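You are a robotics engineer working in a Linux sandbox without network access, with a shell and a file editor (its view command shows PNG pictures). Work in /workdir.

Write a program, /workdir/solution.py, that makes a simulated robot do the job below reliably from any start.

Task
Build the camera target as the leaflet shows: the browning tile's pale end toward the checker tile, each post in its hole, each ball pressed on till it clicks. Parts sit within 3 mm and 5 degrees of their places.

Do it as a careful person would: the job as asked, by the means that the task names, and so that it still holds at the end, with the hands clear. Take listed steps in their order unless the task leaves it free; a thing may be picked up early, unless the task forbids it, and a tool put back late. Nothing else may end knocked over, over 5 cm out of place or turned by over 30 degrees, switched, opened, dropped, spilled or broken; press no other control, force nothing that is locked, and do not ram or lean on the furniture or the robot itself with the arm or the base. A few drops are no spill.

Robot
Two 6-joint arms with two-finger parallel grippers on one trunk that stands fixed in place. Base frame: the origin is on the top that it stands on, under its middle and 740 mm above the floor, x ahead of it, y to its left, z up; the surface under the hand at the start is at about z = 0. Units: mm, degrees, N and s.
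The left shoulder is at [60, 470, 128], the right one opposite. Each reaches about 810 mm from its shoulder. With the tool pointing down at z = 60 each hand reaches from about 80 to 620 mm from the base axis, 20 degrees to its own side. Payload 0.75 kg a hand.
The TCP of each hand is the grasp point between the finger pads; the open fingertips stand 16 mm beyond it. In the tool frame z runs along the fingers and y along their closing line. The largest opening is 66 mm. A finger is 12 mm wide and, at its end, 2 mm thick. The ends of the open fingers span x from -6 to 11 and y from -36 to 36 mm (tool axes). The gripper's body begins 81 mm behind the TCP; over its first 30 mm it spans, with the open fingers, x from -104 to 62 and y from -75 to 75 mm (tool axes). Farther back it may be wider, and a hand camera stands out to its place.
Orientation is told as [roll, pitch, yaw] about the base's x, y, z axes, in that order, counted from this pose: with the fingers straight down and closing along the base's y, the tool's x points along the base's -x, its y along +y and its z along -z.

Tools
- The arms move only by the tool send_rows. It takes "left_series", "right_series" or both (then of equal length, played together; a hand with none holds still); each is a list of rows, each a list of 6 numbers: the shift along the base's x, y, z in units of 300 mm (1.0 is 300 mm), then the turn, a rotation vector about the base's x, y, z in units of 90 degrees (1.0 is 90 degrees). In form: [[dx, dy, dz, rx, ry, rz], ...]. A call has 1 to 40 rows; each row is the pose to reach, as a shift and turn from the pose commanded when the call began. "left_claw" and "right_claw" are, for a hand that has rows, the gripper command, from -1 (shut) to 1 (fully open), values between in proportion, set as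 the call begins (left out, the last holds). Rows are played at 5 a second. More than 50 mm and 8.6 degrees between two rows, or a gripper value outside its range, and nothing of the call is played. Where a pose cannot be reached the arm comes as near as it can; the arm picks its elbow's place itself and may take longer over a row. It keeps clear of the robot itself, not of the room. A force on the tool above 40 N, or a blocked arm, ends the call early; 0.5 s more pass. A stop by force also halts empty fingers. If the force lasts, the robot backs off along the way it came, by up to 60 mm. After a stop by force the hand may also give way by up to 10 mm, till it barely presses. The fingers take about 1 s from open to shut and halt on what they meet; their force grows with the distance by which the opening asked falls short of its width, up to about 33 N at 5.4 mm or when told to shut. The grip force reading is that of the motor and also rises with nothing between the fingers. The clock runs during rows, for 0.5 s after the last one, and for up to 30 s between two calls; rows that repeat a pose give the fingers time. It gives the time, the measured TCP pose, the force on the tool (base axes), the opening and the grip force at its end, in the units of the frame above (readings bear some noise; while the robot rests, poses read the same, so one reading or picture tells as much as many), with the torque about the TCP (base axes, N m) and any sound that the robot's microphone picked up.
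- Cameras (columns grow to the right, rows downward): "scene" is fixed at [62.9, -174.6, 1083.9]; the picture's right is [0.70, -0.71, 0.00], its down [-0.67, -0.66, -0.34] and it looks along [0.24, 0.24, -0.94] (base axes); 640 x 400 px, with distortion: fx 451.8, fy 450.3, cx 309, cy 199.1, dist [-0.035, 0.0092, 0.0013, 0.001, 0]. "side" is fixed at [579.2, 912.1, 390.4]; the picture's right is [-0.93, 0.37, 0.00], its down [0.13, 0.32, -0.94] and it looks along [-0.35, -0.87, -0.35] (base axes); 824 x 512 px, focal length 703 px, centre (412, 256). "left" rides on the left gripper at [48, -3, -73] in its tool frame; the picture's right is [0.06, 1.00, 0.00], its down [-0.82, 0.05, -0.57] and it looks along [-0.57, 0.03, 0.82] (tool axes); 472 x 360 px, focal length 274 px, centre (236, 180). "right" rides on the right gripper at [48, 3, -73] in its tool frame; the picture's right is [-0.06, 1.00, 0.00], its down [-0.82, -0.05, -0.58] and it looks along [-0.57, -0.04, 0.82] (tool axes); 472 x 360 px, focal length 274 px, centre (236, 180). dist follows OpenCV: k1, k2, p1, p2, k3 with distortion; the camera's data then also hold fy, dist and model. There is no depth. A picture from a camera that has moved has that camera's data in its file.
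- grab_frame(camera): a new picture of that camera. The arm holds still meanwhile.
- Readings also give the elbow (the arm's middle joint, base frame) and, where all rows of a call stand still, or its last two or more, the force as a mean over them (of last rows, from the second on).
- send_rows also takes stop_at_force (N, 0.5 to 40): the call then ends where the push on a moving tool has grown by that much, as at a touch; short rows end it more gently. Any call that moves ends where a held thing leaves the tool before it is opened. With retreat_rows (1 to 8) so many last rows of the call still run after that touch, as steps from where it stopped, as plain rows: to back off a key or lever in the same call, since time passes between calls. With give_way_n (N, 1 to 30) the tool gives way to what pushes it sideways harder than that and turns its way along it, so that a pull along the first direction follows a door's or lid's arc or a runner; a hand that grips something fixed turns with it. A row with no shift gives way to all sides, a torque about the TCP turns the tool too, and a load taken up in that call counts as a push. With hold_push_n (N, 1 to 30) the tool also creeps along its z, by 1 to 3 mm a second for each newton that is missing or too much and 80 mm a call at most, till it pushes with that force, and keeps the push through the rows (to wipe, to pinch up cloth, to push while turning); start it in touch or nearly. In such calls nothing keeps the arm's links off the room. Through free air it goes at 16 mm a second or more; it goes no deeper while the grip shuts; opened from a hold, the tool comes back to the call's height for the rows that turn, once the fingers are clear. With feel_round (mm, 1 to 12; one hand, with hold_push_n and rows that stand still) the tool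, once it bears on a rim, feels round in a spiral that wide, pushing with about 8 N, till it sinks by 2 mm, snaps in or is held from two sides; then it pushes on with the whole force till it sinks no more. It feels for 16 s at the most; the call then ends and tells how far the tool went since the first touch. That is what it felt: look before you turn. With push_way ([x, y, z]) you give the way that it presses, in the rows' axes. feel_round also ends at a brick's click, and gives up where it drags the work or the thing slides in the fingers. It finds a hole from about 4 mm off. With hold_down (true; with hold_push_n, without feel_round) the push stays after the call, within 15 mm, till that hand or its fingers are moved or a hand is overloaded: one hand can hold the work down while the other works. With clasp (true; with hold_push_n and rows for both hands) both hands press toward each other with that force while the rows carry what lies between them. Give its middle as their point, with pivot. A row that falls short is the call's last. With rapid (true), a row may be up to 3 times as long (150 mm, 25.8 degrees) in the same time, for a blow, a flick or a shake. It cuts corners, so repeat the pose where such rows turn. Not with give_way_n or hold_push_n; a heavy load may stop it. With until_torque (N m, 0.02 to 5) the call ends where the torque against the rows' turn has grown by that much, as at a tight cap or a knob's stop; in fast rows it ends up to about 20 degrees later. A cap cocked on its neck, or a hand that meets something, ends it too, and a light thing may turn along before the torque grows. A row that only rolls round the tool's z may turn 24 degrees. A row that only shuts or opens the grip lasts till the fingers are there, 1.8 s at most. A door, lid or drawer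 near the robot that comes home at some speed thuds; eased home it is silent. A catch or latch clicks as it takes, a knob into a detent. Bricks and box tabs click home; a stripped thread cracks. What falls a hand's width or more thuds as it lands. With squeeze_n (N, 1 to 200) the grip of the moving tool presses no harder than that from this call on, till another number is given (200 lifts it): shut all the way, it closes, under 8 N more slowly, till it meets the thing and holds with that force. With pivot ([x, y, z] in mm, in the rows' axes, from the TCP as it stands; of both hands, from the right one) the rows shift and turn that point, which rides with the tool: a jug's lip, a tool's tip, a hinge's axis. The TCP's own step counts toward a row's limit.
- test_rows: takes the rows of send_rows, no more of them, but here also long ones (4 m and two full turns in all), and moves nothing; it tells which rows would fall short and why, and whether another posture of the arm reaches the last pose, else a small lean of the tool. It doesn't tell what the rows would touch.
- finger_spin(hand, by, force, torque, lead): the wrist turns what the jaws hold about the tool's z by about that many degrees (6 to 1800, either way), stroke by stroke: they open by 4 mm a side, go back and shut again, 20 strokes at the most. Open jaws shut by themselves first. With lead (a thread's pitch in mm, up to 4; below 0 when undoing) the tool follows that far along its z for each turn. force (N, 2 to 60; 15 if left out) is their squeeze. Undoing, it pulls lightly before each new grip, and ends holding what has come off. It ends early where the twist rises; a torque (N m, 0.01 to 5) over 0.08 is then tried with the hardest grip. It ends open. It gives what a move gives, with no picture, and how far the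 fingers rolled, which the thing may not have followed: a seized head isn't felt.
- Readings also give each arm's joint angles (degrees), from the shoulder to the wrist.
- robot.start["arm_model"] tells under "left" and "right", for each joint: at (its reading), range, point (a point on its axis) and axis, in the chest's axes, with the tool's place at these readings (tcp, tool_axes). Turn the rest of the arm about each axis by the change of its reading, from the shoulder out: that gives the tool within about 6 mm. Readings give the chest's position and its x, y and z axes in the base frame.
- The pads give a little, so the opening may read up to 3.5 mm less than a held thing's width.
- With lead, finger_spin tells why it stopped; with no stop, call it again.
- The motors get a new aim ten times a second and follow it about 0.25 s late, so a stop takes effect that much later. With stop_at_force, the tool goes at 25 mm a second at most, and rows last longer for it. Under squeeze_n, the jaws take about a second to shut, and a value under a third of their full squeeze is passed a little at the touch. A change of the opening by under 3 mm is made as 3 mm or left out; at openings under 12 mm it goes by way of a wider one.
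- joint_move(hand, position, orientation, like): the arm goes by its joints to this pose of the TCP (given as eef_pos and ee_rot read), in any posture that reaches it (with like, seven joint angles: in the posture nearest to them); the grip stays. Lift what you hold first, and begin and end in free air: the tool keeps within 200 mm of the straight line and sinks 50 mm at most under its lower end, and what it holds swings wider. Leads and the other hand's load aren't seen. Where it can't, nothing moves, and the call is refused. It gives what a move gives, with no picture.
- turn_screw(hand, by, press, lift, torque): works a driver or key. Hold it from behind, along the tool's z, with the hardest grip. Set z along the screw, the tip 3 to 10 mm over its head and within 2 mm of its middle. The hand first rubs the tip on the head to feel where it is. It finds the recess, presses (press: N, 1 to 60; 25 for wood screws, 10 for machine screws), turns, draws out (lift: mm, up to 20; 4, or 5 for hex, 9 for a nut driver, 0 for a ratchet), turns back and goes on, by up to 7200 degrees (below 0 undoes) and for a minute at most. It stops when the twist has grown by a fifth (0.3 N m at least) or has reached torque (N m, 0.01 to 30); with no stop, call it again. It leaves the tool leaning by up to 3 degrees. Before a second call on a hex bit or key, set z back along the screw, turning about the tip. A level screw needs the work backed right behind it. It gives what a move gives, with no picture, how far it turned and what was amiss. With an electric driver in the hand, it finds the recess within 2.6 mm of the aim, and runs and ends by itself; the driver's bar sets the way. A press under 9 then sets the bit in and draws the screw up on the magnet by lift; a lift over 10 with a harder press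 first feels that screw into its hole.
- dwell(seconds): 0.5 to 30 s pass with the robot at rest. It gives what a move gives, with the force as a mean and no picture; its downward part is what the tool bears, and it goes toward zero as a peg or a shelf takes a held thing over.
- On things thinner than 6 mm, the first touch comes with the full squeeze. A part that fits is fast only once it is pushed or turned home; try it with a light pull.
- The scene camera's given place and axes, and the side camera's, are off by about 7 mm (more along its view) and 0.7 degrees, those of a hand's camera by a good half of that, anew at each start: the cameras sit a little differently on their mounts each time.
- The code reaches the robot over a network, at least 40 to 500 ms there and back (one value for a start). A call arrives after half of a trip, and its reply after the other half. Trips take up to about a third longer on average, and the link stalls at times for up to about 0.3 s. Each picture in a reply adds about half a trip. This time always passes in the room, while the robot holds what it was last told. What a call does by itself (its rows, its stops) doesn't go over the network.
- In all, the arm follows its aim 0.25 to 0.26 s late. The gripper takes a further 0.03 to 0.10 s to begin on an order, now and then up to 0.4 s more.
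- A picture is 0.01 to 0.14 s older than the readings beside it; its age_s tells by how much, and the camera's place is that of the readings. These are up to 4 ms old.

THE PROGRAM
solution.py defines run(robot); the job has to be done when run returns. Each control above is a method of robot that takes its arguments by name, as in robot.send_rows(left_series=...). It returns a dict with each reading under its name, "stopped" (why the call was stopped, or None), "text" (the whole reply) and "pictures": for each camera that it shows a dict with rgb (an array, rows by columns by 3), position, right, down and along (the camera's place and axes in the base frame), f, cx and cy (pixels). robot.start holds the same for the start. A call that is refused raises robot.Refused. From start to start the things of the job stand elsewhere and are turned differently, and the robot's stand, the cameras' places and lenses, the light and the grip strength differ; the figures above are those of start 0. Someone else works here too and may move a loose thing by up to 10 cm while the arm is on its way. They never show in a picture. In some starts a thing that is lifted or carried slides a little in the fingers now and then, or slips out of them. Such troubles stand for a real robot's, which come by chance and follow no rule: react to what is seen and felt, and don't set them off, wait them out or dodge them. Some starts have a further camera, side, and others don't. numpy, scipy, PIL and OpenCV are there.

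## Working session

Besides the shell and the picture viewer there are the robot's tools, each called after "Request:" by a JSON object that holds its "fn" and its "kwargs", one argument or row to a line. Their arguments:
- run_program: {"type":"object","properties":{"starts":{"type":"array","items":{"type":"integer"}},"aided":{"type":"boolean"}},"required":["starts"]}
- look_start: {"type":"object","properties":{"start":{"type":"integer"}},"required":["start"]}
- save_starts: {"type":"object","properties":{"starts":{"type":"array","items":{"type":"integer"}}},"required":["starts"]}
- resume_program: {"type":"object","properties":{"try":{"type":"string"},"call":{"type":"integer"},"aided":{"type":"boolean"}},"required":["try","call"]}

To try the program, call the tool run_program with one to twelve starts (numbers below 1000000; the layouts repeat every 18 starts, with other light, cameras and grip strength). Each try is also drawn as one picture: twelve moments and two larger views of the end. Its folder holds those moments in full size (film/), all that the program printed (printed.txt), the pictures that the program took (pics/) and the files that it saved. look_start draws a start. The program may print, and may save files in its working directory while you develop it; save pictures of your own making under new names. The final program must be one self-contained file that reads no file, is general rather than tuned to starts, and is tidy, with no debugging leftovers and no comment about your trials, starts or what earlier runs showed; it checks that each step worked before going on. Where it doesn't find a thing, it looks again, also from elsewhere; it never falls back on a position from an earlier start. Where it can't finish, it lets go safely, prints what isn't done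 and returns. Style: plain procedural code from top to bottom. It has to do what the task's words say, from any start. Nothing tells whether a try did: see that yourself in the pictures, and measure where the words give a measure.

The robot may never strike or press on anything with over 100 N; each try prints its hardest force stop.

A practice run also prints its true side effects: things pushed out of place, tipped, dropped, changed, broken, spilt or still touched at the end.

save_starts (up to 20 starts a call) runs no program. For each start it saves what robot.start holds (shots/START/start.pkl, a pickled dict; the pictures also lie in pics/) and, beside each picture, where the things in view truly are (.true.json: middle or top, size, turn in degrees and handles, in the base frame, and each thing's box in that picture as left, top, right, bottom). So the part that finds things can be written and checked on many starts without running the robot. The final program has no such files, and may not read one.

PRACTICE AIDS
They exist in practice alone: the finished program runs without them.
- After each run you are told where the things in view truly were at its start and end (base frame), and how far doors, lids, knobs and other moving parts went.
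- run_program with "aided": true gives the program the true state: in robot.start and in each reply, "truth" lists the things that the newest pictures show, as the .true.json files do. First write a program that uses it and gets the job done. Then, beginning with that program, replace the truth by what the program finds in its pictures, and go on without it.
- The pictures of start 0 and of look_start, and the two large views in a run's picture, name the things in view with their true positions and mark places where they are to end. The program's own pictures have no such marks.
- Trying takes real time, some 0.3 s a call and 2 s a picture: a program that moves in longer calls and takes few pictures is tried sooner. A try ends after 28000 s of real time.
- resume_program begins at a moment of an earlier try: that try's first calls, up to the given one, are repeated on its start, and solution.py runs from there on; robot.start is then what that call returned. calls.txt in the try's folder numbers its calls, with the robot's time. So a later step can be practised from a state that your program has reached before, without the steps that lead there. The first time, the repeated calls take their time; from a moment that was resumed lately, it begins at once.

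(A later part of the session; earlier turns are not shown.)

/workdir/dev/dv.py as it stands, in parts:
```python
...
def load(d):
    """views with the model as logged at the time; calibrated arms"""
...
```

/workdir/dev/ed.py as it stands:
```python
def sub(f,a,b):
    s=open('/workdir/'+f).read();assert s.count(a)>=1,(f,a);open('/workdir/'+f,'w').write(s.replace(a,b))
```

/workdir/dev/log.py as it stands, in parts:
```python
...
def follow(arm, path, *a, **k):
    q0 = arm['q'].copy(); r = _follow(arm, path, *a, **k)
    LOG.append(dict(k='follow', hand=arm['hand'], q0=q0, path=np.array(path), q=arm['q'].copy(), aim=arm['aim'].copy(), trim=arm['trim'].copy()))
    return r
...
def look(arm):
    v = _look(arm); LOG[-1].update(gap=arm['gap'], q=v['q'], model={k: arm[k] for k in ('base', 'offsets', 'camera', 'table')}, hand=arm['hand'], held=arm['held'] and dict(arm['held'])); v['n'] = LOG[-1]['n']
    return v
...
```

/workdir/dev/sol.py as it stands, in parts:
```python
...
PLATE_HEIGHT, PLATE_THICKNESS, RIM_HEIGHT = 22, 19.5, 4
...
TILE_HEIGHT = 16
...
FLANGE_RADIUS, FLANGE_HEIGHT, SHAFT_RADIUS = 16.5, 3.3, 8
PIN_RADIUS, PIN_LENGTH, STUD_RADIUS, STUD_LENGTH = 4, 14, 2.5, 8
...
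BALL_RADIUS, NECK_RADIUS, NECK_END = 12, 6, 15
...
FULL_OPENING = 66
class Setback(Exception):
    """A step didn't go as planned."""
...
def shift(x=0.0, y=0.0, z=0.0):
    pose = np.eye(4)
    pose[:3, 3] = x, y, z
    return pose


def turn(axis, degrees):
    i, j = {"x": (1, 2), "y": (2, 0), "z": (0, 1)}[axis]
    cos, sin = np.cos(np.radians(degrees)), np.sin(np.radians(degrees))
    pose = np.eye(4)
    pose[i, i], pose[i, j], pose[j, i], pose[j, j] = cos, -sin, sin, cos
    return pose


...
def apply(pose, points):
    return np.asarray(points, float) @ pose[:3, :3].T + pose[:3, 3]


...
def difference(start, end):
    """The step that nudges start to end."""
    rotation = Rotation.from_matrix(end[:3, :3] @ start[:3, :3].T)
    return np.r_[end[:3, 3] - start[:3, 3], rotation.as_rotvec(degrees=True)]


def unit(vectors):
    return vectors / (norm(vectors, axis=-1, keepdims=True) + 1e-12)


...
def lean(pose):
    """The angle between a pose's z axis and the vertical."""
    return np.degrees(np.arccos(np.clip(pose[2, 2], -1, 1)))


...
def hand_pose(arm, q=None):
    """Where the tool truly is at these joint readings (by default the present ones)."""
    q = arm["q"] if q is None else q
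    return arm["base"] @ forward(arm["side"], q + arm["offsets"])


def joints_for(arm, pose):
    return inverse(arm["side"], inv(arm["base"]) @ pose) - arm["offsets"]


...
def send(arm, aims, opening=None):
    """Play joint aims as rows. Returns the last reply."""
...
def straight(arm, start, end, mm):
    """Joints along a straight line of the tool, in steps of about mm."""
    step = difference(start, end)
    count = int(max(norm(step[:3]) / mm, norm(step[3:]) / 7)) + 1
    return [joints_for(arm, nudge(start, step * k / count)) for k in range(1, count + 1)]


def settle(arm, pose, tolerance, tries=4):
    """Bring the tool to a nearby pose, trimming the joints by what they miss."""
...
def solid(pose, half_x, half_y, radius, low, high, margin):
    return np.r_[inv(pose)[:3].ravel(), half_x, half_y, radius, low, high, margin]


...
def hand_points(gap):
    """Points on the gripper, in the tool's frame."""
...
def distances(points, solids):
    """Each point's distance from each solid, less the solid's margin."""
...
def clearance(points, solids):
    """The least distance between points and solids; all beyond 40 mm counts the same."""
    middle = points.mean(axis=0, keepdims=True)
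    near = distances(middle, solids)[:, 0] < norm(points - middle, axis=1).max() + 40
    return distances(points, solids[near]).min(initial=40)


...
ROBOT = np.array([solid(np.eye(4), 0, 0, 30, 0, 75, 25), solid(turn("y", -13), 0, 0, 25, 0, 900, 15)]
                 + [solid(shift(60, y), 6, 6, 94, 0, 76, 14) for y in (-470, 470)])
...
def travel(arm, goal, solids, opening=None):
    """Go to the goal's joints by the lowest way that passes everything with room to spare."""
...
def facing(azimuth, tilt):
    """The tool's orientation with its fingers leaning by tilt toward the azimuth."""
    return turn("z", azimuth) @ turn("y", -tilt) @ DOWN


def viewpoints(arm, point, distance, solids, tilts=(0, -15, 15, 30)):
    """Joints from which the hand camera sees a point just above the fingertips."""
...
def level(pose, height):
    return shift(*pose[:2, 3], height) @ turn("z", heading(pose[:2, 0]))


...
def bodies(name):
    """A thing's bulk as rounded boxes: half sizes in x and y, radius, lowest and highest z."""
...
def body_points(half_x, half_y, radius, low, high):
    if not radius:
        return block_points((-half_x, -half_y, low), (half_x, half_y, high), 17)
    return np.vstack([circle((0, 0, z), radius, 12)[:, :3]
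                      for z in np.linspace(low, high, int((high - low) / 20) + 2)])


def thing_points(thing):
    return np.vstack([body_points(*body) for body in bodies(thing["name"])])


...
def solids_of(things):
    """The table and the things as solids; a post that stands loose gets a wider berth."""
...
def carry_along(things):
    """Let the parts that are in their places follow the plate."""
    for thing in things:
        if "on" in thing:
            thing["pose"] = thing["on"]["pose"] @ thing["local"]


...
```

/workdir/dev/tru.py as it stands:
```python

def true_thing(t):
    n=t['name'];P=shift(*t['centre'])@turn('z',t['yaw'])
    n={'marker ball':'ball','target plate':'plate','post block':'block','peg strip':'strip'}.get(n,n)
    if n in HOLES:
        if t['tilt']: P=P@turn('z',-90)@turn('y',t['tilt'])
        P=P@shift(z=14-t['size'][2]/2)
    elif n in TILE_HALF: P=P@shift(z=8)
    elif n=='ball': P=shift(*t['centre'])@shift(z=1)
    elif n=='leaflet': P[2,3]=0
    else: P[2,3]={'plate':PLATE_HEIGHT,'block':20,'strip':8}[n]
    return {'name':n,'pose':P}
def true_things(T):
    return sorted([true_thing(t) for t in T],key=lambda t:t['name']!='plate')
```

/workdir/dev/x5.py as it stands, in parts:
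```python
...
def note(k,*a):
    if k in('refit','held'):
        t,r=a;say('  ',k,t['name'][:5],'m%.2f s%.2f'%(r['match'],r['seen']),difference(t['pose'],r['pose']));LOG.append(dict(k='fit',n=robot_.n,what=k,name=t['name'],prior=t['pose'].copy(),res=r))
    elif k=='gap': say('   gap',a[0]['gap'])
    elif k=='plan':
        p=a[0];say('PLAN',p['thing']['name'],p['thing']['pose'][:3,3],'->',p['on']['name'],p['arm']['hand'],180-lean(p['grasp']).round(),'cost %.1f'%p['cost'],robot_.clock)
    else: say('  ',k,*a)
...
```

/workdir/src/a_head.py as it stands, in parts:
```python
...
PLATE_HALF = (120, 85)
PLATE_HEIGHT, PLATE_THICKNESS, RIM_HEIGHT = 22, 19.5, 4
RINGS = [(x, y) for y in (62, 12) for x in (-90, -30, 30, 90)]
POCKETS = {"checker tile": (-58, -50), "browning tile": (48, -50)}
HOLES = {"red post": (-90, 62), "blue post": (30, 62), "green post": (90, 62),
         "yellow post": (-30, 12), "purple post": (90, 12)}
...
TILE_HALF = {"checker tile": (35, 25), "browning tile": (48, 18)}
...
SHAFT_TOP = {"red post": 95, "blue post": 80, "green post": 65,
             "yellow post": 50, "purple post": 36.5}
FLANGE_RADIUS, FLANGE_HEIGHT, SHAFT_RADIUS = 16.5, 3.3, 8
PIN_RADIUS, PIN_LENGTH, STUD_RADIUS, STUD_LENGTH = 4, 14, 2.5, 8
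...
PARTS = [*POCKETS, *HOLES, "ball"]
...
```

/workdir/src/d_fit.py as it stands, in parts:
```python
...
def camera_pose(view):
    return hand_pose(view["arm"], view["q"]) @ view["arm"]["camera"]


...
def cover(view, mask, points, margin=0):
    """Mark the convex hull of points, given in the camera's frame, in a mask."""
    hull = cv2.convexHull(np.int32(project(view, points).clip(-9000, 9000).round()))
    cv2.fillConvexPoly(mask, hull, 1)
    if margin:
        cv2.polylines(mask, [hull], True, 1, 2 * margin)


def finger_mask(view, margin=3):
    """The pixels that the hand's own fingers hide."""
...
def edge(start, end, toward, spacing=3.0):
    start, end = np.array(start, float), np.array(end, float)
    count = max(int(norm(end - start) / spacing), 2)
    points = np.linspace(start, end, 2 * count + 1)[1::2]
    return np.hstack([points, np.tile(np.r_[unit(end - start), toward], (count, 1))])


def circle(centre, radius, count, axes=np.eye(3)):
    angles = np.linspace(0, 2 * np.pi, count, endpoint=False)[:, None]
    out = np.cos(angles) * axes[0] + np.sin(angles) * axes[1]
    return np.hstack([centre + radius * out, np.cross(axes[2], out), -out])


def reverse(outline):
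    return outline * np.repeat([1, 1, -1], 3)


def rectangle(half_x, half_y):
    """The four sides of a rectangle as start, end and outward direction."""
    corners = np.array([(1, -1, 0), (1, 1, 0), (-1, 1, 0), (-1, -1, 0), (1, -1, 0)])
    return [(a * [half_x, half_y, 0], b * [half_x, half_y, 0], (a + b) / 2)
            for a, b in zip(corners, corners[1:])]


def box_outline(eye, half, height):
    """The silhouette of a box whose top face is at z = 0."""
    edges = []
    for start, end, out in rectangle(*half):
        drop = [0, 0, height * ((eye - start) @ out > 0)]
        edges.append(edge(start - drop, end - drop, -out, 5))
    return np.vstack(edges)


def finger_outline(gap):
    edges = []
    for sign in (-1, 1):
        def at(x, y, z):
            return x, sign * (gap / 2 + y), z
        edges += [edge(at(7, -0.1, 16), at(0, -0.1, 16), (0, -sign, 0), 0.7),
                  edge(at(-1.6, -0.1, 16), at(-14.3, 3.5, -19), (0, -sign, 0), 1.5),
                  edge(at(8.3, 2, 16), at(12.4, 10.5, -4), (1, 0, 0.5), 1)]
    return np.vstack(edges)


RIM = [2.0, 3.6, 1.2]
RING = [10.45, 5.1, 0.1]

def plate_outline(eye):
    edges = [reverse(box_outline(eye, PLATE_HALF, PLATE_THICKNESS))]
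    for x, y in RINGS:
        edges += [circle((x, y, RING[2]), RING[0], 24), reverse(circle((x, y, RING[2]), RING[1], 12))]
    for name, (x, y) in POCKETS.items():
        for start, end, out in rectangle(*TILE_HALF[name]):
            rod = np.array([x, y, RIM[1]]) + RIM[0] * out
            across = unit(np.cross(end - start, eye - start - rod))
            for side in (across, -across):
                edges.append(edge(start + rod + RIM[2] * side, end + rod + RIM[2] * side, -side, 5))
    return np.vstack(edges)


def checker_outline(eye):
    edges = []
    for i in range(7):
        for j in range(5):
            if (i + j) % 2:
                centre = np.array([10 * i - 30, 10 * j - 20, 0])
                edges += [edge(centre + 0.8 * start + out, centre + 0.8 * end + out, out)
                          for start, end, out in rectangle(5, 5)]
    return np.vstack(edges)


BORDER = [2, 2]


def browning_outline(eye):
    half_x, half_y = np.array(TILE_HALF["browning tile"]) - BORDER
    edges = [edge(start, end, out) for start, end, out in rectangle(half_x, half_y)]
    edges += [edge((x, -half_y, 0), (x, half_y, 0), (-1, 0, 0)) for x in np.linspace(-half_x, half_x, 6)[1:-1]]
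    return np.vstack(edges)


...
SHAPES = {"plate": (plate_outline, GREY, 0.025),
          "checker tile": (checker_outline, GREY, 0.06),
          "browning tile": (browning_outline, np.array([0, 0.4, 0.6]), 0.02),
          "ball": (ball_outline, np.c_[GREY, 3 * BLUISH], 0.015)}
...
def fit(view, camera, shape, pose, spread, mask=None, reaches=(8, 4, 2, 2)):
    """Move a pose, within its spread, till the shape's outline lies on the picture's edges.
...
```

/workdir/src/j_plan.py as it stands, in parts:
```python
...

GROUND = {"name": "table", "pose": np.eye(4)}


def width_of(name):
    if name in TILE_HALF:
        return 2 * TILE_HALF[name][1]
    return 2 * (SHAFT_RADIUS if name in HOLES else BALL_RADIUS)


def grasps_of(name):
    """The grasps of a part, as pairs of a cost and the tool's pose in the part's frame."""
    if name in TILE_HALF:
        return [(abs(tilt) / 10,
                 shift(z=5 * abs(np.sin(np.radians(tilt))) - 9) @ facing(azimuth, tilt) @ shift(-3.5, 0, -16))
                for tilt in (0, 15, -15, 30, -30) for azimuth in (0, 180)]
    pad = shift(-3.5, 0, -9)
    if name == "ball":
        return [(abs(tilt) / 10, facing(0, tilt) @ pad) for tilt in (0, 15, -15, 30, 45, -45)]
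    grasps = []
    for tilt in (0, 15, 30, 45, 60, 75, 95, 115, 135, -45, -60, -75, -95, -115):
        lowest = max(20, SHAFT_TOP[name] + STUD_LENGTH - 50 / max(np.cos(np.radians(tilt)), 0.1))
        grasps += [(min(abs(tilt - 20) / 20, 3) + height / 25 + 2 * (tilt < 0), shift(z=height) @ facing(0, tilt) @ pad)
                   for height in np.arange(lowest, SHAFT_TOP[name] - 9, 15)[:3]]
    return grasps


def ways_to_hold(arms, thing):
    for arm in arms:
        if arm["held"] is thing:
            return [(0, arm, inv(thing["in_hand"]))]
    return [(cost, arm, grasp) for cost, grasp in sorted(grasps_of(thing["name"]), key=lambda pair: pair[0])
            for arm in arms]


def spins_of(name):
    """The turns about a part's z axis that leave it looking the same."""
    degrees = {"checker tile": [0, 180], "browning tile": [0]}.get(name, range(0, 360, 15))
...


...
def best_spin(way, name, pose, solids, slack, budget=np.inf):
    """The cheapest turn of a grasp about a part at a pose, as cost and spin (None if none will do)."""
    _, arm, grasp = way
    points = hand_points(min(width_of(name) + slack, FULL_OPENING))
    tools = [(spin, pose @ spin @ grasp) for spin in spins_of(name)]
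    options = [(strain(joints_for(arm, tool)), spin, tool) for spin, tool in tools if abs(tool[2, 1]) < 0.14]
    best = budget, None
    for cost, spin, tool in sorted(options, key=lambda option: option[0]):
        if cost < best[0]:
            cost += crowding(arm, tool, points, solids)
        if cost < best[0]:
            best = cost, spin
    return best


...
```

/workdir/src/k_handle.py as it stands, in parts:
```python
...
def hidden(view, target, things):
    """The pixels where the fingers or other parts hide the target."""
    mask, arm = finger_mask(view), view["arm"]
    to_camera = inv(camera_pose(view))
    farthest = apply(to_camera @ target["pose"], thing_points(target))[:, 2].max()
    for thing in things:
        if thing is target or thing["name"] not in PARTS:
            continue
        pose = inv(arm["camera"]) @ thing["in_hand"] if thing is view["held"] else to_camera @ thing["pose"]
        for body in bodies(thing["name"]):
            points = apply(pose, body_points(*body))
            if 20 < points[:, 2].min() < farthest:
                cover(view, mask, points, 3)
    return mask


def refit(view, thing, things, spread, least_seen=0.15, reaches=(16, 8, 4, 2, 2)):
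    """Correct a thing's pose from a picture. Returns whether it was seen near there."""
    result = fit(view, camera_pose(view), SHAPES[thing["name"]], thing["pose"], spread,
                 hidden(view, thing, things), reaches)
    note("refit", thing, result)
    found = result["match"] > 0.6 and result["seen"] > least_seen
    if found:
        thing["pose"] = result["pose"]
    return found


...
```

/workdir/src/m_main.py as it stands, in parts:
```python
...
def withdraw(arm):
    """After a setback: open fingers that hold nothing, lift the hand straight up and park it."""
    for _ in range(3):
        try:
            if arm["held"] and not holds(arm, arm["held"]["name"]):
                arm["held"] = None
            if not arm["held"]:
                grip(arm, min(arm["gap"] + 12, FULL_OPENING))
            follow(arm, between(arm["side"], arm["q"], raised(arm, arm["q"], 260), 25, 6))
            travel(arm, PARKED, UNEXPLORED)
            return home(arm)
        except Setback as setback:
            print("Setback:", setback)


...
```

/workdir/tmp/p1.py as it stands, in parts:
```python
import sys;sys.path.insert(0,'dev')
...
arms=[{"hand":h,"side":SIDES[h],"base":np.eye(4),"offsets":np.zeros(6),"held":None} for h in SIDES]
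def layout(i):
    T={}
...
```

View /workdir/tmp/a.png

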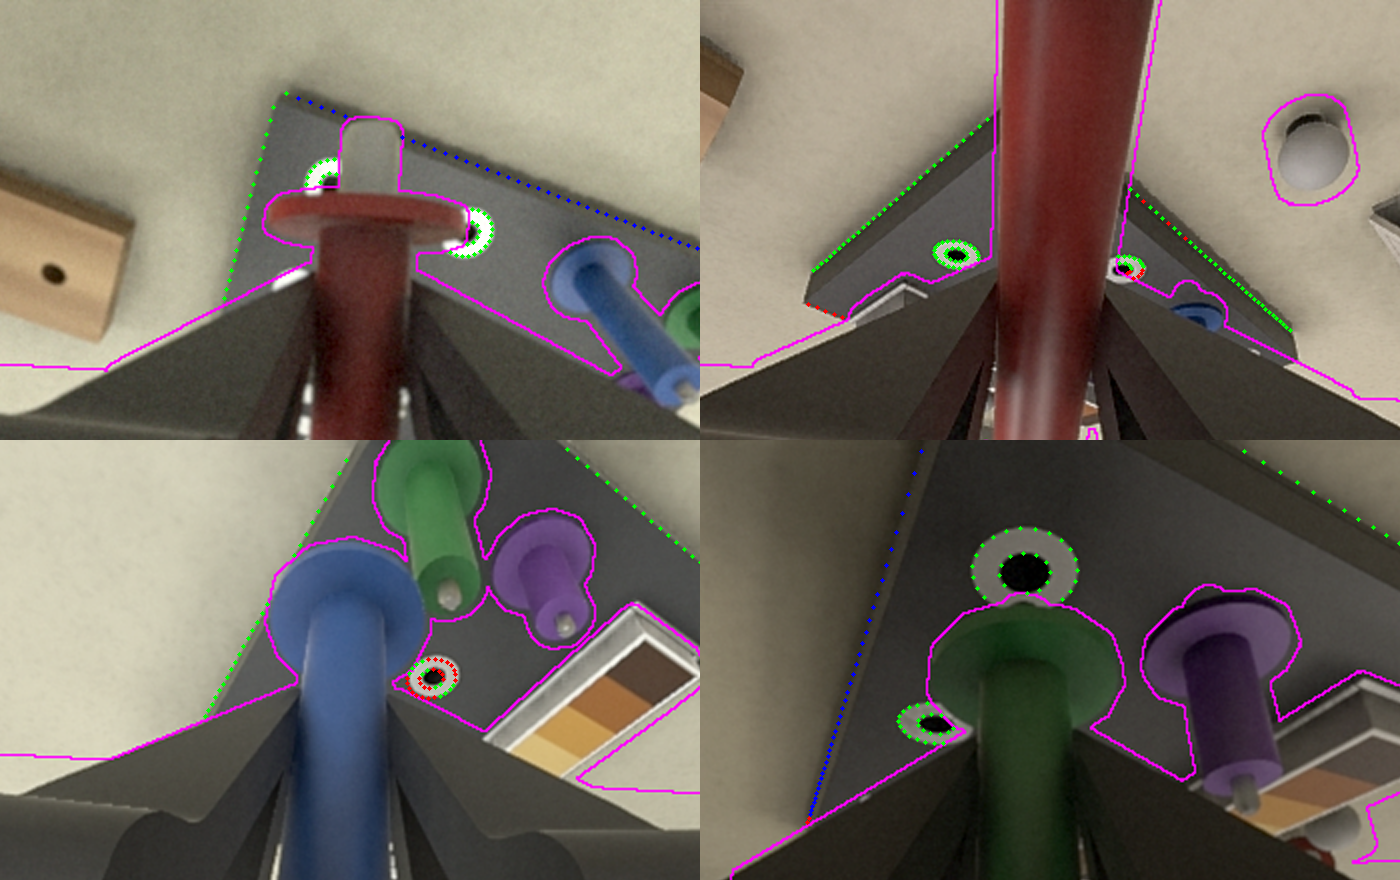

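```bash
cd /workdir && python - <<'E'
import sys;sys.path.insert(0,'dev')
from ed import sub
s=open('src/d_fit.py').read()
a=s.index('def box_outline');b=s.index('def finger_outline')
s=s[:a]+'''def top_edges(eye, half):
    """The edges of a box's top face, at z = 0, that stand out against the table."""
    return np.vstack([edge(start, end, out, 5) for start, end, out in rectangle(*half) if (eye - start) @ out <= 0])


'''+s[b:]
a=s.index('RIM = [2.0');b=s.index('def checker_outline')
s=s[:a]+'''def plate_outline(eye):
    """The plate's edges, the white rings round its holes and the white rims of its pockets."""
    edges = [top_edges(eye, PLATE_HALF)]
    for x, y in RINGS:
        edges += [circle((x, y, 0.1), RING_RADIUS, 24), reverse(circle((x, y, 0.1), HOLE_RADIUS, 12))]
    for name, (x, y) in POCKETS.items():
        for start, end, out in rectangle(*TILE_HALF[name]):
            rod = np.array([x, y, RIM_HEIGHT - 0.4]) + 2 * out
            across = unit(np.cross(end - start, eye - start - rod))
            for side in (across, -across):
                edges.append(edge(start + rod + 1.2 * side, end + rod + 1.2 * side, -side, 5))
    return np.vstack(edges)


'''+s[b:]
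s=s.replace('''BORDER = [2, 2]


def browning_outline(eye):
    half_x, half_y = np.array(TILE_HALF["browning tile"]) - BORDER''','''def browning_outline(eye):
    """The white border and the steps between the five shades."""
    half_x, half_y = np.array(TILE_HALF["browning tile"]) - 2''')
open('src/d_fit.py','w').write(s)
sub('src/a_head.py','PLATE_HEIGHT, PLATE_THICKNESS, RIM_HEIGHT = 22, 19.5, 4','PLATE_HEIGHT, RIM_HEIGHT, RING_RADIUS, HOLE_RADIUS = 22, 4, 10.45, 5.1')
s=open('src/j_plan.py').read()
a=s.index('    grasps = []\n');b=s.index('def ways_to_hold')
s=s[:a]+'''    grasps, flange = [], solid(np.eye(4), *bodies(name)[0], 3)[None]
    for tilt in (0, 15, 30, 45, 60, 75, 95, 115, 135, -45, -60, -75, -95, -115):
        lowest = max(20, SHAFT_TOP[name] + STUD_LENGTH - 50 / max(np.cos(np.radians(tilt)), 0.1))
        tools = {height: shift(z=height) @ facing(0, tilt) @ pad for height in np.arange(lowest, SHAFT_TOP[name] - 7, 8)}
        clear = [height for height, tool in tools.items() if clearance(apply(tool, hand_points(2 * SHAFT_RADIUS)), flange) > 0]
        grasps += [(min(abs(tilt - 20) / 20, 3) + height / 25 + 2 * (tilt < 0), tools[height]) for height in clear[:5:2]]
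    return grasps


'''+s[b:]
s=s.replace('def grasps_of','@cache\ndef grasps_of')
open('src/j_plan.py','w').write(s)
E
dev/mk.sh; python tmp/f2.py runs/015_start*; cat > tmp/p2.py <<'E'
import sys;sys.path.insert(0,'tmp')
from p1 import *
for n in HOLES: print(n,[(round(180-lean(g))*(1 if g[2,0]<=1e-9 else -1),round((g@shift(3.5,0,9))[2,3])) for c,g in grasps_of(n)])
for i,nm in ((13,'purple post'),):
    things=layout(i);th=next(t for t in things if t['name']==nm);print(i,th['pose'][:3,3],th['pose'][:3,2])
    others=[t for t in things if t is not th and (t['name'] not in PARTS)];S=solids_of(others)
    for w in ways_to_hold(arms[:1],th):
        c,sp=best_spin(w,th['name'],th['pose'],S,24)
        tools=[th['pose']@s@w[2] for s in spins_of(th['name'])];tools=[t for t in tools if abs(t[2,1])<.14 and t[2,2]<0]
        pts=hand_points(40)
        if tools and 180-lean(w[2])>40: print(round(180-lean(w[2])),'take %.1f'%c,[(joints_for(arms[0],t).round(),joints_for(arms[0],t@shift(z=-50)).round(),distances(apply(t,pts),np.vstack([S[:1],ROBOT[2:]])).min(1).round()) for t in tools])
import pickle
print({k:[(j['range']) for j in v['joints']] if 'joints' in v else v for k,v in pickle.load(open('shots/0/start.pkl','rb'))['arm_model'].items() if k=='left'})
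E
python tmp/p2.py
```

```text
54 18 match [0.99 0.99] [0.97 0.97] rms [0.21 0.23] free mean [-0.24  0.31 -0.08 -0.14  0.02 -0.03] sd [0.32 0.27 0.26 0.22 0.17 0.12] tight sd [0.29 0.27 0.1 ]
55 16 match [0.98 0.97] [0.86 0.77] rms [0.24 0.28] free mean [-0.42 -0.09  0.16 -0.07  0.12  0.03] sd [0.41 0.51 0.59 0.13 0.13 0.09] tight sd [0.81 0.62 0.18]
59 18 match [0.98 0.98] [0.94 0.93] rms [0.17 0.18] free mean [ 0.   -0.92  0.1  -0.03 -0.13  0.04] sd [0.39 0.33 0.34 0.09 0.12 0.03] tight sd [0.37 0.37 0.14]
61 26 match [0.98 0.98] [0.81 0.81] rms [0.18 0.2 ] free mean [-0.21  0.18 -0.16  0.    0.08  0.05] sd [0.38 0.22 0.4  0.14 0.12 0.11] tight sd [0.36 0.27 0.16]
67 20 match [0.99 0.99] [0.95 0.93] rms [0.22 0.23] free mean [0.21 0.14 0.05 0.04 0.05 0.01] sd [0.18 0.26 0.25 0.13 0.15 0.09] tight sd [0.17 0.22 0.12]
69 18 match [1.   0.99] [0.93 0.94] rms [0.16 0.17] free mean [0.06 0.04 0.13 0.04 0.03 0.02] sd [0.22 0.22 0.13 0.11 0.08 0.05] tight sd [0.23 0.23 0.09]
70 6 match [1. 1.] [0.98 0.98] rms [0.21 0.21] free mean [0.34 0.21 0.31 0.04 0.12 0.01] sd [0.12 0.15 0.41 0.09 0.23 0.03] tight sd [0.12 0.13 0.09]
71 38 match [0.99 0.99] [0.92 0.93] rms [0.19 0.21] free mean [ 0.2   0.13  0.04  0.01  0.05 -0.02] sd [0.33 0.27 0.39 0.11 0.13 0.05] tight sd [0.35 0.27 0.18]
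[ 55.   222.   141.02   0.1    1.     0.77   0.08   0.48  -0.25  -1.86   2.06   0.07   0.17  -0.1   -3.3   -2.38   0.14]
[ 61.   473.   139.81   0.09   0.81   0.81   0.1    0.16  -0.55   0.21  -0.64  -0.16  -0.08   0.07  -0.06   0.45  -0.11]
red post [(0, 53), (0, 69), (0, 85), (15, 51), (15, 67), (15, 83), (30, 45), (30, 61), (30, 77), (45, 32), (45, 48), (45, 64), (60, 20), (60, 36), (60, 52), (75, 20), (75, 36), (75, 52), (95, 28), (95, 44), (95, 60), (115, 36), (115, 52), (115, 68), (135, 60), (135, 76), (-45, 32), (-45, 48), (-45, 64), (-60, 20), (-60, 36), (-60, 52), (-75, 20), (-75, 36), (-75, 52), (-95, 28), (-95, 44), (-95, 60), (-115, 36), (-115, 52), (-115, 68)]
blue post [(0, 38), (0, 54), (0, 70), (15, 36), (15, 52), (15, 68), (30, 30), (30, 46), (30, 62), (45, 20), (45, 36), (45, 52), (60, 20), (60, 36), (60, 52), (75, 20), (75, 36), (75, 52), (95, 28), (95, 44), (95, 60), (115, 36), (115, 52), (115, 68), (135, 60), (-45, 20), (-45, 36), (-45, 52), (-60, 20), (-60, 36), (-60, 52), (-75, 20), (-75, 36), (-75, 52), (-95, 28), (-95, 44), (-95, 60), (-115, 36), (-115, 52), (-115, 68)]
green post [(0, 23), (0, 39), (0, 55), (15, 21), (15, 37), (15, 53), (30, 20), (30, 36), (30, 52), (45, 20), (45, 36), (45, 52), (60, 20), (60, 36), (60, 52), (75, 20), (75, 36), (75, 52), (95, 28), (95, 44), (115, 36), (115, 52), (-45, 20), (-45, 36), (-45, 52), (-60, 20), (-60, 36), (-60, 52), (-75, 20), (-75, 36), (-75, 52), (-95, 28), (-95, 44), (-115, 36), (-115, 52)]
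yellow post [(0, 20), (0, 36), (15, 20), (15, 36), (30, 20), (30, 36), (45, 20), (45, 36), (60, 20), (60, 36), (75, 20), (75, 36), (95, 28), (115, 36), (-45, 20), (-45, 36), (-60, 20), (-60, 36), (-75, 20), (-75, 36), (-95, 28), (-115, 36)]
purple post [(0, 20), (15, 20), (30, 20), (45, 20), (60, 20), (75, 20), (95, 28), (-45, 20), (-60, 20), (-75, 20), (-95, 28)]
13 [209.84 405.5   16.63] [-0.92 -0.3  -0.24]
45 take inf [(array([108.,   9., 166., -52.,  62.,  -5.]), array([120.,   1., 160., -37.,  73., -13.]), array([-30., 651., -50.]))]
60 take inf [(array([ 94., -12., 168., -50.,  57., -27.]), array([108., -22., 163., -36.,  72., -32.]), array([  1., 656., -45.]))]
75 take inf [(array([ 73., -28., 167., -40.,  48., -60.]), array([ 85., -39., 162., -31.,  68., -62.]), array([  1., 664., -37.]))]
95 take inf [(array([  43.,  -30.,  162.,  -11.,   44., -111.]), array([  46.,  -41.,  156.,   -9.,   61., -111.]), array([  0., 676., -30.]))]
45 take inf [(array([106.,   6., 166., -52.,  63., 173.]), array([119.,  -1., 161., -37.,  75., 166.]), array([ -1., 652., -49.]))]
60 take inf [(array([ 92., -15., 168., -51.,  57., 150.]), array([107., -24., 163., -37.,  73., 146.]), array([  1., 658., -43.]))]
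75 take inf [(array([ 69., -29., 167., -41.,  48., 117.]), array([ 82., -40., 161., -31.,  67., 115.]), array([  1., 667., -36.]))]
95 take inf [(array([ 40., -29., 162., -11.,  43.,  66.]), array([ 44., -40., 156.,  -9.,  60.,  66.]), array([  0., 679., -29.]))]
{'left': {'at': [48.85, -4.63, 0.0, 78.76, 0.03, 106.96, 48.68], 'range': [[-175.0, 175.0], [-104.0, 70.0], [0.0, 0.0], [2.0, 178.0], [-175.0, 175.0], [-105.0, 126.0], [-175.0, 175.0]], 'point': [[60.0, 470.0, -48.0], [60.0, 470.0, 0.0], [60.0, 470.0, 0.0], [83.1, 443.5, 303.9], [209.7, 298.7, 358.5], [273.0, 226.3, 385.9], [271.7, 227.7, 281.2]], 'axis': [[0.0, 0.0, -1.0], [0.753, 0.658, 0.0], [0.0, 0.0, 0.0], [0.753, 0.658, 0.0], [-0.633, 0.7243, -0.2734], [0.7531, 0.6579, -0.0005], [0.013, -0.014, 0.9998]], 'slides': [False, False, False, False, False, False, False], 'tcp': [270.5, 229.1, 186.2], 'tool_axes': [[-0.9999, 0.0023, 0.0122], [0.0025, 0.9999, 0.014], [-0.0122, 0.014, -0.9998]]}}
```

```bash
cd /workdir && python - <<'E'
import sys;sys.path.insert(0,'dev')
from ed import sub
f='src/j_plan.py'
sub(f,'''def width_of(name):
    if name in TILE_HALF:
        return 2 * TILE_HALF[name][1]
    return 2 * (SHAFT_RADIUS if name in HOLES else BALL_RADIUS)
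''','''def opening_for(name, grasp, slack=0):
    """A part's width between the fingers at a grasp, with some slack."""
    if name in TILE_HALF:
        half = TILE_HALF[name][1]
    elif name in HOLES:
        half = SHAFT_RADIUS if apply(grasp, PAD)[2] > 10 else FLANGE_RADIUS
    else:
        half = BALL_RADIUS
    return min(2 * half + slack, FULL_OPENING)
''')
sub(f,'''GROUND = {"name": "table", "pose": np.eye(4)}
''','''GROUND = {"name": "table", "pose": np.eye(4)}
PAD = np.array([3.5, 0, 9])  # where a round part is held, in the tool's frame
''')
sub(f,"pad = shift(-3.5, 0, -9)","pad = shift(*-PAD)")
sub(f,'''for height in clear[:5:2]]
''','''for height in clear[:5:2]]
        if abs(tilt) > 60:
            grasps.append((8, shift(z=FLANGE_HEIGHT / 2) @ facing(0, tilt) @ pad))
''')
sub(f,"hand_points(min(width_of(name) + slack, FULL_OPENING))","hand_points(opening_for(name, grasp, slack))")
sub(f,"-95, -115)","-95, -115, -135)")
s=open('src/k_handle.py').read()
a=s.index('def refit(');
s=s[:a]+'''def best_fit(view, camera, name, pose, spread, mask):
    """A fit that looks near the expected outline first, and farther only if that matches badly."""
    fits = []
    for reaches in ((5, 3, 2, 2), (16, 8, 4, 2, 2), (32, 16, 8, 4, 2, 2)):
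        fits.append(fit(view, camera, SHAPES[name], pose, spread, mask, reaches))
        if fits[-1]["match"] > 0.88:
            break
    return max(fits, key=lambda result: result["match"] * min(result["seen"], fits[0]["seen"] or 1))


def refit(view, thing, things, spread, least_seen=0.15):
    """Correct a thing's pose from a picture. Returns whether it was seen near there."""
    prior = level(thing["pose"], PLATE_HEIGHT) if thing["name"] == "plate" else thing["pose"]
    result = best_fit(view, camera_pose(view), thing["name"], prior, spread, hidden(view, thing, things))
    note("refit", thing, result)
    found = result["match"] > 0.62 and result["seen"] > least_seen
    if found:
        thing["pose"] = result["pose"]
    return found


def refit_plate(view, things, spread):
    found = refit(view, things[0], things, [spread, spread, 0.5, 0.08, 0.08, spread / 5], 0.04)
    carry_along(things)
    return found


def refit_held(view, spread):
    """Correct the held part's pose in the fingers from a picture."""
    thing = view["held"]
    result = best_fit(view, view["arm"]["camera"], thing["name"], thing["in_hand"], spread, finger_mask(view))
    note("held", dict(thing, pose=thing["in_hand"]), result)
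    if result["match"] < 0.5:
        raise Setback(f"the {thing['name']} isn't in the fingers as it should be")
    thing["in_hand"] = result["pose"]


def inspect(arm, thing, near, things, opening=None):
    """Before the hand goes down to near some joints, see from above that a thing is still there."""
    solids = solids_of([other for other in things if other is not arm["held"]])
    point = hand_pose(arm, near)[:3, 3] if thing is things[0] else apply(thing["pose"], thing_points(thing)).mean(axis=0)
    postures = viewpoints(arm, point, 230, solids)
    for q in sorted(postures, key=lambda q: norm((q - near) * [2, 2, 2, 2, 2, 1]))[:12:4]:
        travel(arm, q, solids, opening)
        view = look(arm)
        found = arm["held"] and refit_plate(view, things, 3)
        if found if thing is things[0] else refit(view, thing, things, [1, 1, 1, 1, 1, 1] if "on" in thing else [8, 8, 5, 1, 1, 4]):
            return
    raise Setback(f"the {thing['name']} isn't where it was")


def grip(arm, opening):
    return send(arm, [arm["aim"]] * 5, opening)


def holds(arm, name, grasp):
    return abs(arm["gap"] - opening_for(name, grasp) + 1.5) < 3.5


def pick(plan, things):
    arm, thing, grasp = plan["arm"], plan["thing"], plan["grasp"]
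    name = thing["name"]
    inspect(arm, thing, joints_for(arm, thing["pose"] @ grasp), things, opening_for(name, grasp, 24))
    travel(arm, joints_for(arm, thing["pose"] @ grasp @ shift(z=-50)), solids_of(things))
    for back in (25, 0):
        if not refit(look(arm), thing, things, [5, 5, 3, 1, 1, 4]):
            raise Setback(f"the {name} isn't where it was")
        settle(arm, thing["pose"] @ grasp @ shift(z=-back), 0.7 + back / 20)
    grip(arm, 0)
    note("gap", arm)
    if not holds(arm, name, grasp):
        raise Setback(f"the fingers missed the {name}")
    arm["held"], thing["in_hand"] = thing, inv(hand_pose(arm)) @ thing["pose"]
    follow(arm, straight(arm, hand_pose(arm), shift(z=35) @ hand_pose(arm), 12))
    refit_held(look(arm), [2, 1, 2, 1, 4, 1])


def aim_at(arm, goal, height=0):
    """The tool pose that holds the part at a height over a goal."""
    return shift(z=height) @ goal @ inv(arm["held"]["in_hand"])


def offset_from(arm, goal):
    """How far the held part is from a goal."""
    return difference(goal, hand_pose(arm) @ arm["held"]["in_hand"])[:3]


def goal_of(plan):
    return plan["on"]["pose"] @ plan["local"]


def line_up(plan, things, height, aside=(0, 0)):
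    """Look at the held part and at its place, and bring the one to a height over the other."""
    arm, support = plan["arm"], plan["on"]
    view = look(arm)
    refit_held(view, [1, 0.5, 1, 1, 3, 1])
    if support is not GROUND:
        refit_plate(view, things, 1.5)
    if support["name"] in HOLES:
        refit(view, support, things, [0.7, 0.7, 0.3, 1, 1, 1], 0.05)
    settle(arm, shift(*aside) @ aim_at(arm, goal_of(plan), height), 0.7 + height / 40)


def corner_first(arm, goal, corner):
    """Joints that dip one corner of a tile into its pocket, draw it against the rim and level the tile."""
    half = np.array(TILE_HALF[arm["held"]["name"]])
    pivot, slopes = shift(*(corner * half), -TILE_HEIGHT), np.degrees(4.5 / (2 * half)) * corner
    poses = [hand_pose(arm)]
    for outward, height, tilt in ((-2.2, 7, 1), (-2.2, 1.2, 1), (2, 1.2, 1), (2, 0.8, 0.5), (2, 0, 0), (0, -1.5, 0)):
        tipped = shift(*(outward * corner), height) @ turn("y", tilt * slopes[0]) @ turn("x", -tilt * slopes[1])
        poses.append(aim_at(arm, goal @ pivot @ tipped @ inv(pivot)))
    return [q for start, end in zip(poses, poses[1:]) for q in straight(arm, start, end, 1.2)]


def lower(arm, goal, height):
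    """Lower the held part to a height over its goal. Returns the height that it got to."""
    aim = shift(*offset_from(arm, goal)[:2].clip(-0.5, 0.5)) @ aim_at(arm, goal, height)
    follow(arm, straight(arm, hand_pose(arm), aim, 1.5))
    note("lower", offset_from(arm, goal))
    return offset_from(arm, goal)[2]


def seat_tile(arm, goal, attempt):
    paths = [corner_first(arm, goal, np.array(corner)) for corner in ((1, 1), (-1, -1), (1, -1), (-1, 1))]
    paths = [path for path in paths if min(map(joint_room, path)) > 0] or [max(paths, key=lambda path: min(map(joint_room, path)))]
    follow(arm, paths[attempt % len(paths)])
    note("corner", offset_from(arm, goal))
    return press(arm, goal, 4) < 1.3


def press(arm, goal, force):
    """Press the held part down where it is. Returns its height over the goal."""
    aim = shift(*offset_from(arm, goal)[:2]) @ aim_at(arm, goal)
    follow(arm, [joints_for(arm, aim)] * 2, push=force)
    note("press", force, offset_from(arm, goal))
    return offset_from(arm, goal)[2]


def seat_round(arm, goal, entry):
    """Slide a post into its hole, or a ball onto its stud and press till it clicks."""
    if lower(arm, goal, entry - 5) > entry - 2.7:
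        return False
    lower(arm, goal, -1)
    if arm["held"]["name"] in HOLES:
        return press(arm, goal, 4) < 2
    for force in range(8, 33, 4):
        if not arm["clicked"]:
            press(arm, goal, force)
    return arm["clicked"]


def seat(plan, things, entry):
    """Set the held part in its place; if it doesn't go in, lift it, look again and aim a little aside."""
    arm, name = plan["arm"], plan["thing"]["name"]
    arm["clicked"] = False
    for attempt in range(8):
        aside = turn("z", 137 * attempt)[:2, 0] * 0.25 * attempt * (attempt > 1)
        line_up(plan, things, entry + 3, aside)
        goal = goal_of(plan)
        note("at", offset_from(arm, goal))
        if seat_tile(arm, goal, attempt) if name in POCKETS else seat_round(arm, shift(*aside) @ goal, entry):
            return
        lower(arm, goal, entry + 6)
    raise Setback(f"the {name} won't go into its place")


def let_go(arm):
    """Ease off, open the fingers and draw them back."""
    follow(arm, [arm["q"]])
    thing, arm["held"] = arm["held"], None
    grip(arm, opening_for(thing["name"], inv(thing["in_hand"]), 12))
    follow(arm, straight(arm, hand_pose(arm), hand_pose(arm) @ shift(z=-50), 12))


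def place(plan, things):
    arm, thing, support = plan["arm"], plan["thing"], plan["on"]
    name, entry = thing["name"], 0
    if support is not GROUND:
        entry = RIM_HEIGHT if name in POCKETS else PIN_LENGTH if name in HOLES else STUD_LENGTH
        inspect(arm, support, joints_for(arm, aim_at(arm, goal_of(plan))), things)
    solids = solids_of([other for other in things if other is not thing])
    travel(arm, joints_for(arm, aim_at(arm, goal_of(plan), entry + 30)), solids)
    line_up(plan, things, entry + 10)
    if support is GROUND:
        lower(arm, goal_of(plan), -2)
    else:
        seat(plan, things, entry)
        thing.update(on=support, local=plan["local"])
    thing["pose"] = goal_of(plan)
    let_go(arm)
    if not refit(look(arm), thing, things, [5, 5, 2, 1, 1, 4] if support is GROUND else np.ones(6)):
        raise Setback(f"the {name} isn't where it was put")
    miss = difference(goal_of(plan), thing["pose"])
    note("miss", miss)
    carry_along(things)
    if support is not GROUND and (norm(miss[:3]) > 3.5 or norm(miss[3:]) > 2.5):
        raise Setback(f"the {name} doesn't sit right")
'''
s=s.replace('''        for body in bodies(thing["name"]):
            points = apply(pose, body_points(*body))
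            if 20 < points[:, 2].min() < farthest:
                cover(view, mask, points, 3)''','''        for body in bodies(thing["name"]):
            points = apply(pose, body_points(*body))
            if 5 < points[:, 2].min() < farthest:
                cover(view, mask, points, 4)''')
open('src/k_handle.py','w').write(s)
sub('src/m_main.py','''holds(arm, arm["held"]["name"])''','''holds(arm, arm["held"]["name"], inv(arm["held"]["in_hand"]))''')
E
dev/mk.sh dev/log.py dev/tru.py dev/x5.py; (python tmp/p1.py 1 7 > tmp/o1 & python tmp/p1.py 13 16 > tmp/o2; wait); cat tmp/o1 tmp/o2
```

```text
1  ch[r30 10] br[r0 3] pu[l0 5] ye[l0 3] bl[l15 3] re[l75 10] gr[l115 17]->(120,160) gr[l60 9] ba[l0 2] ba[l15 4] ba[l0 2] ba[r30 7] ba[l30 6] LEFT [] 18s
7  ch[r30 9] br[r15 5] pu[l15 3] ye[l0 3] gr[l15 5] bl[l15 3] re[l95 14]->(255,70) re[l60 7] ba[r15 4] ba[r45 9] ba[r30 6] ba[l15 4] ba[r15 5]->(210,25) ba[l0 1] LEFT [] 17s
13  ch[r0 3] br[r15 4] ye[l15 3] gr[l30 4] bl[l15 4] pu[l135 22]->(390,160) pu[l60 10] re[l115 18]->(165,70) re[l75 8] ba[r0 1] ba[r15 4] ba[r0 2] ba[r0 3] ba[r30 7] LEFT [] 21s
16  ch[r0 1] br[r0 1] pu[l60 9] ye[l0 4] gr[r15 3] bl[l15 3] re[l95 15]->(255,160) re[l60 8] ba[r15 3] ba[r0 2] ba[r0 1] ba[r0 1] ba[r15 6] LEFT [] 14s
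```

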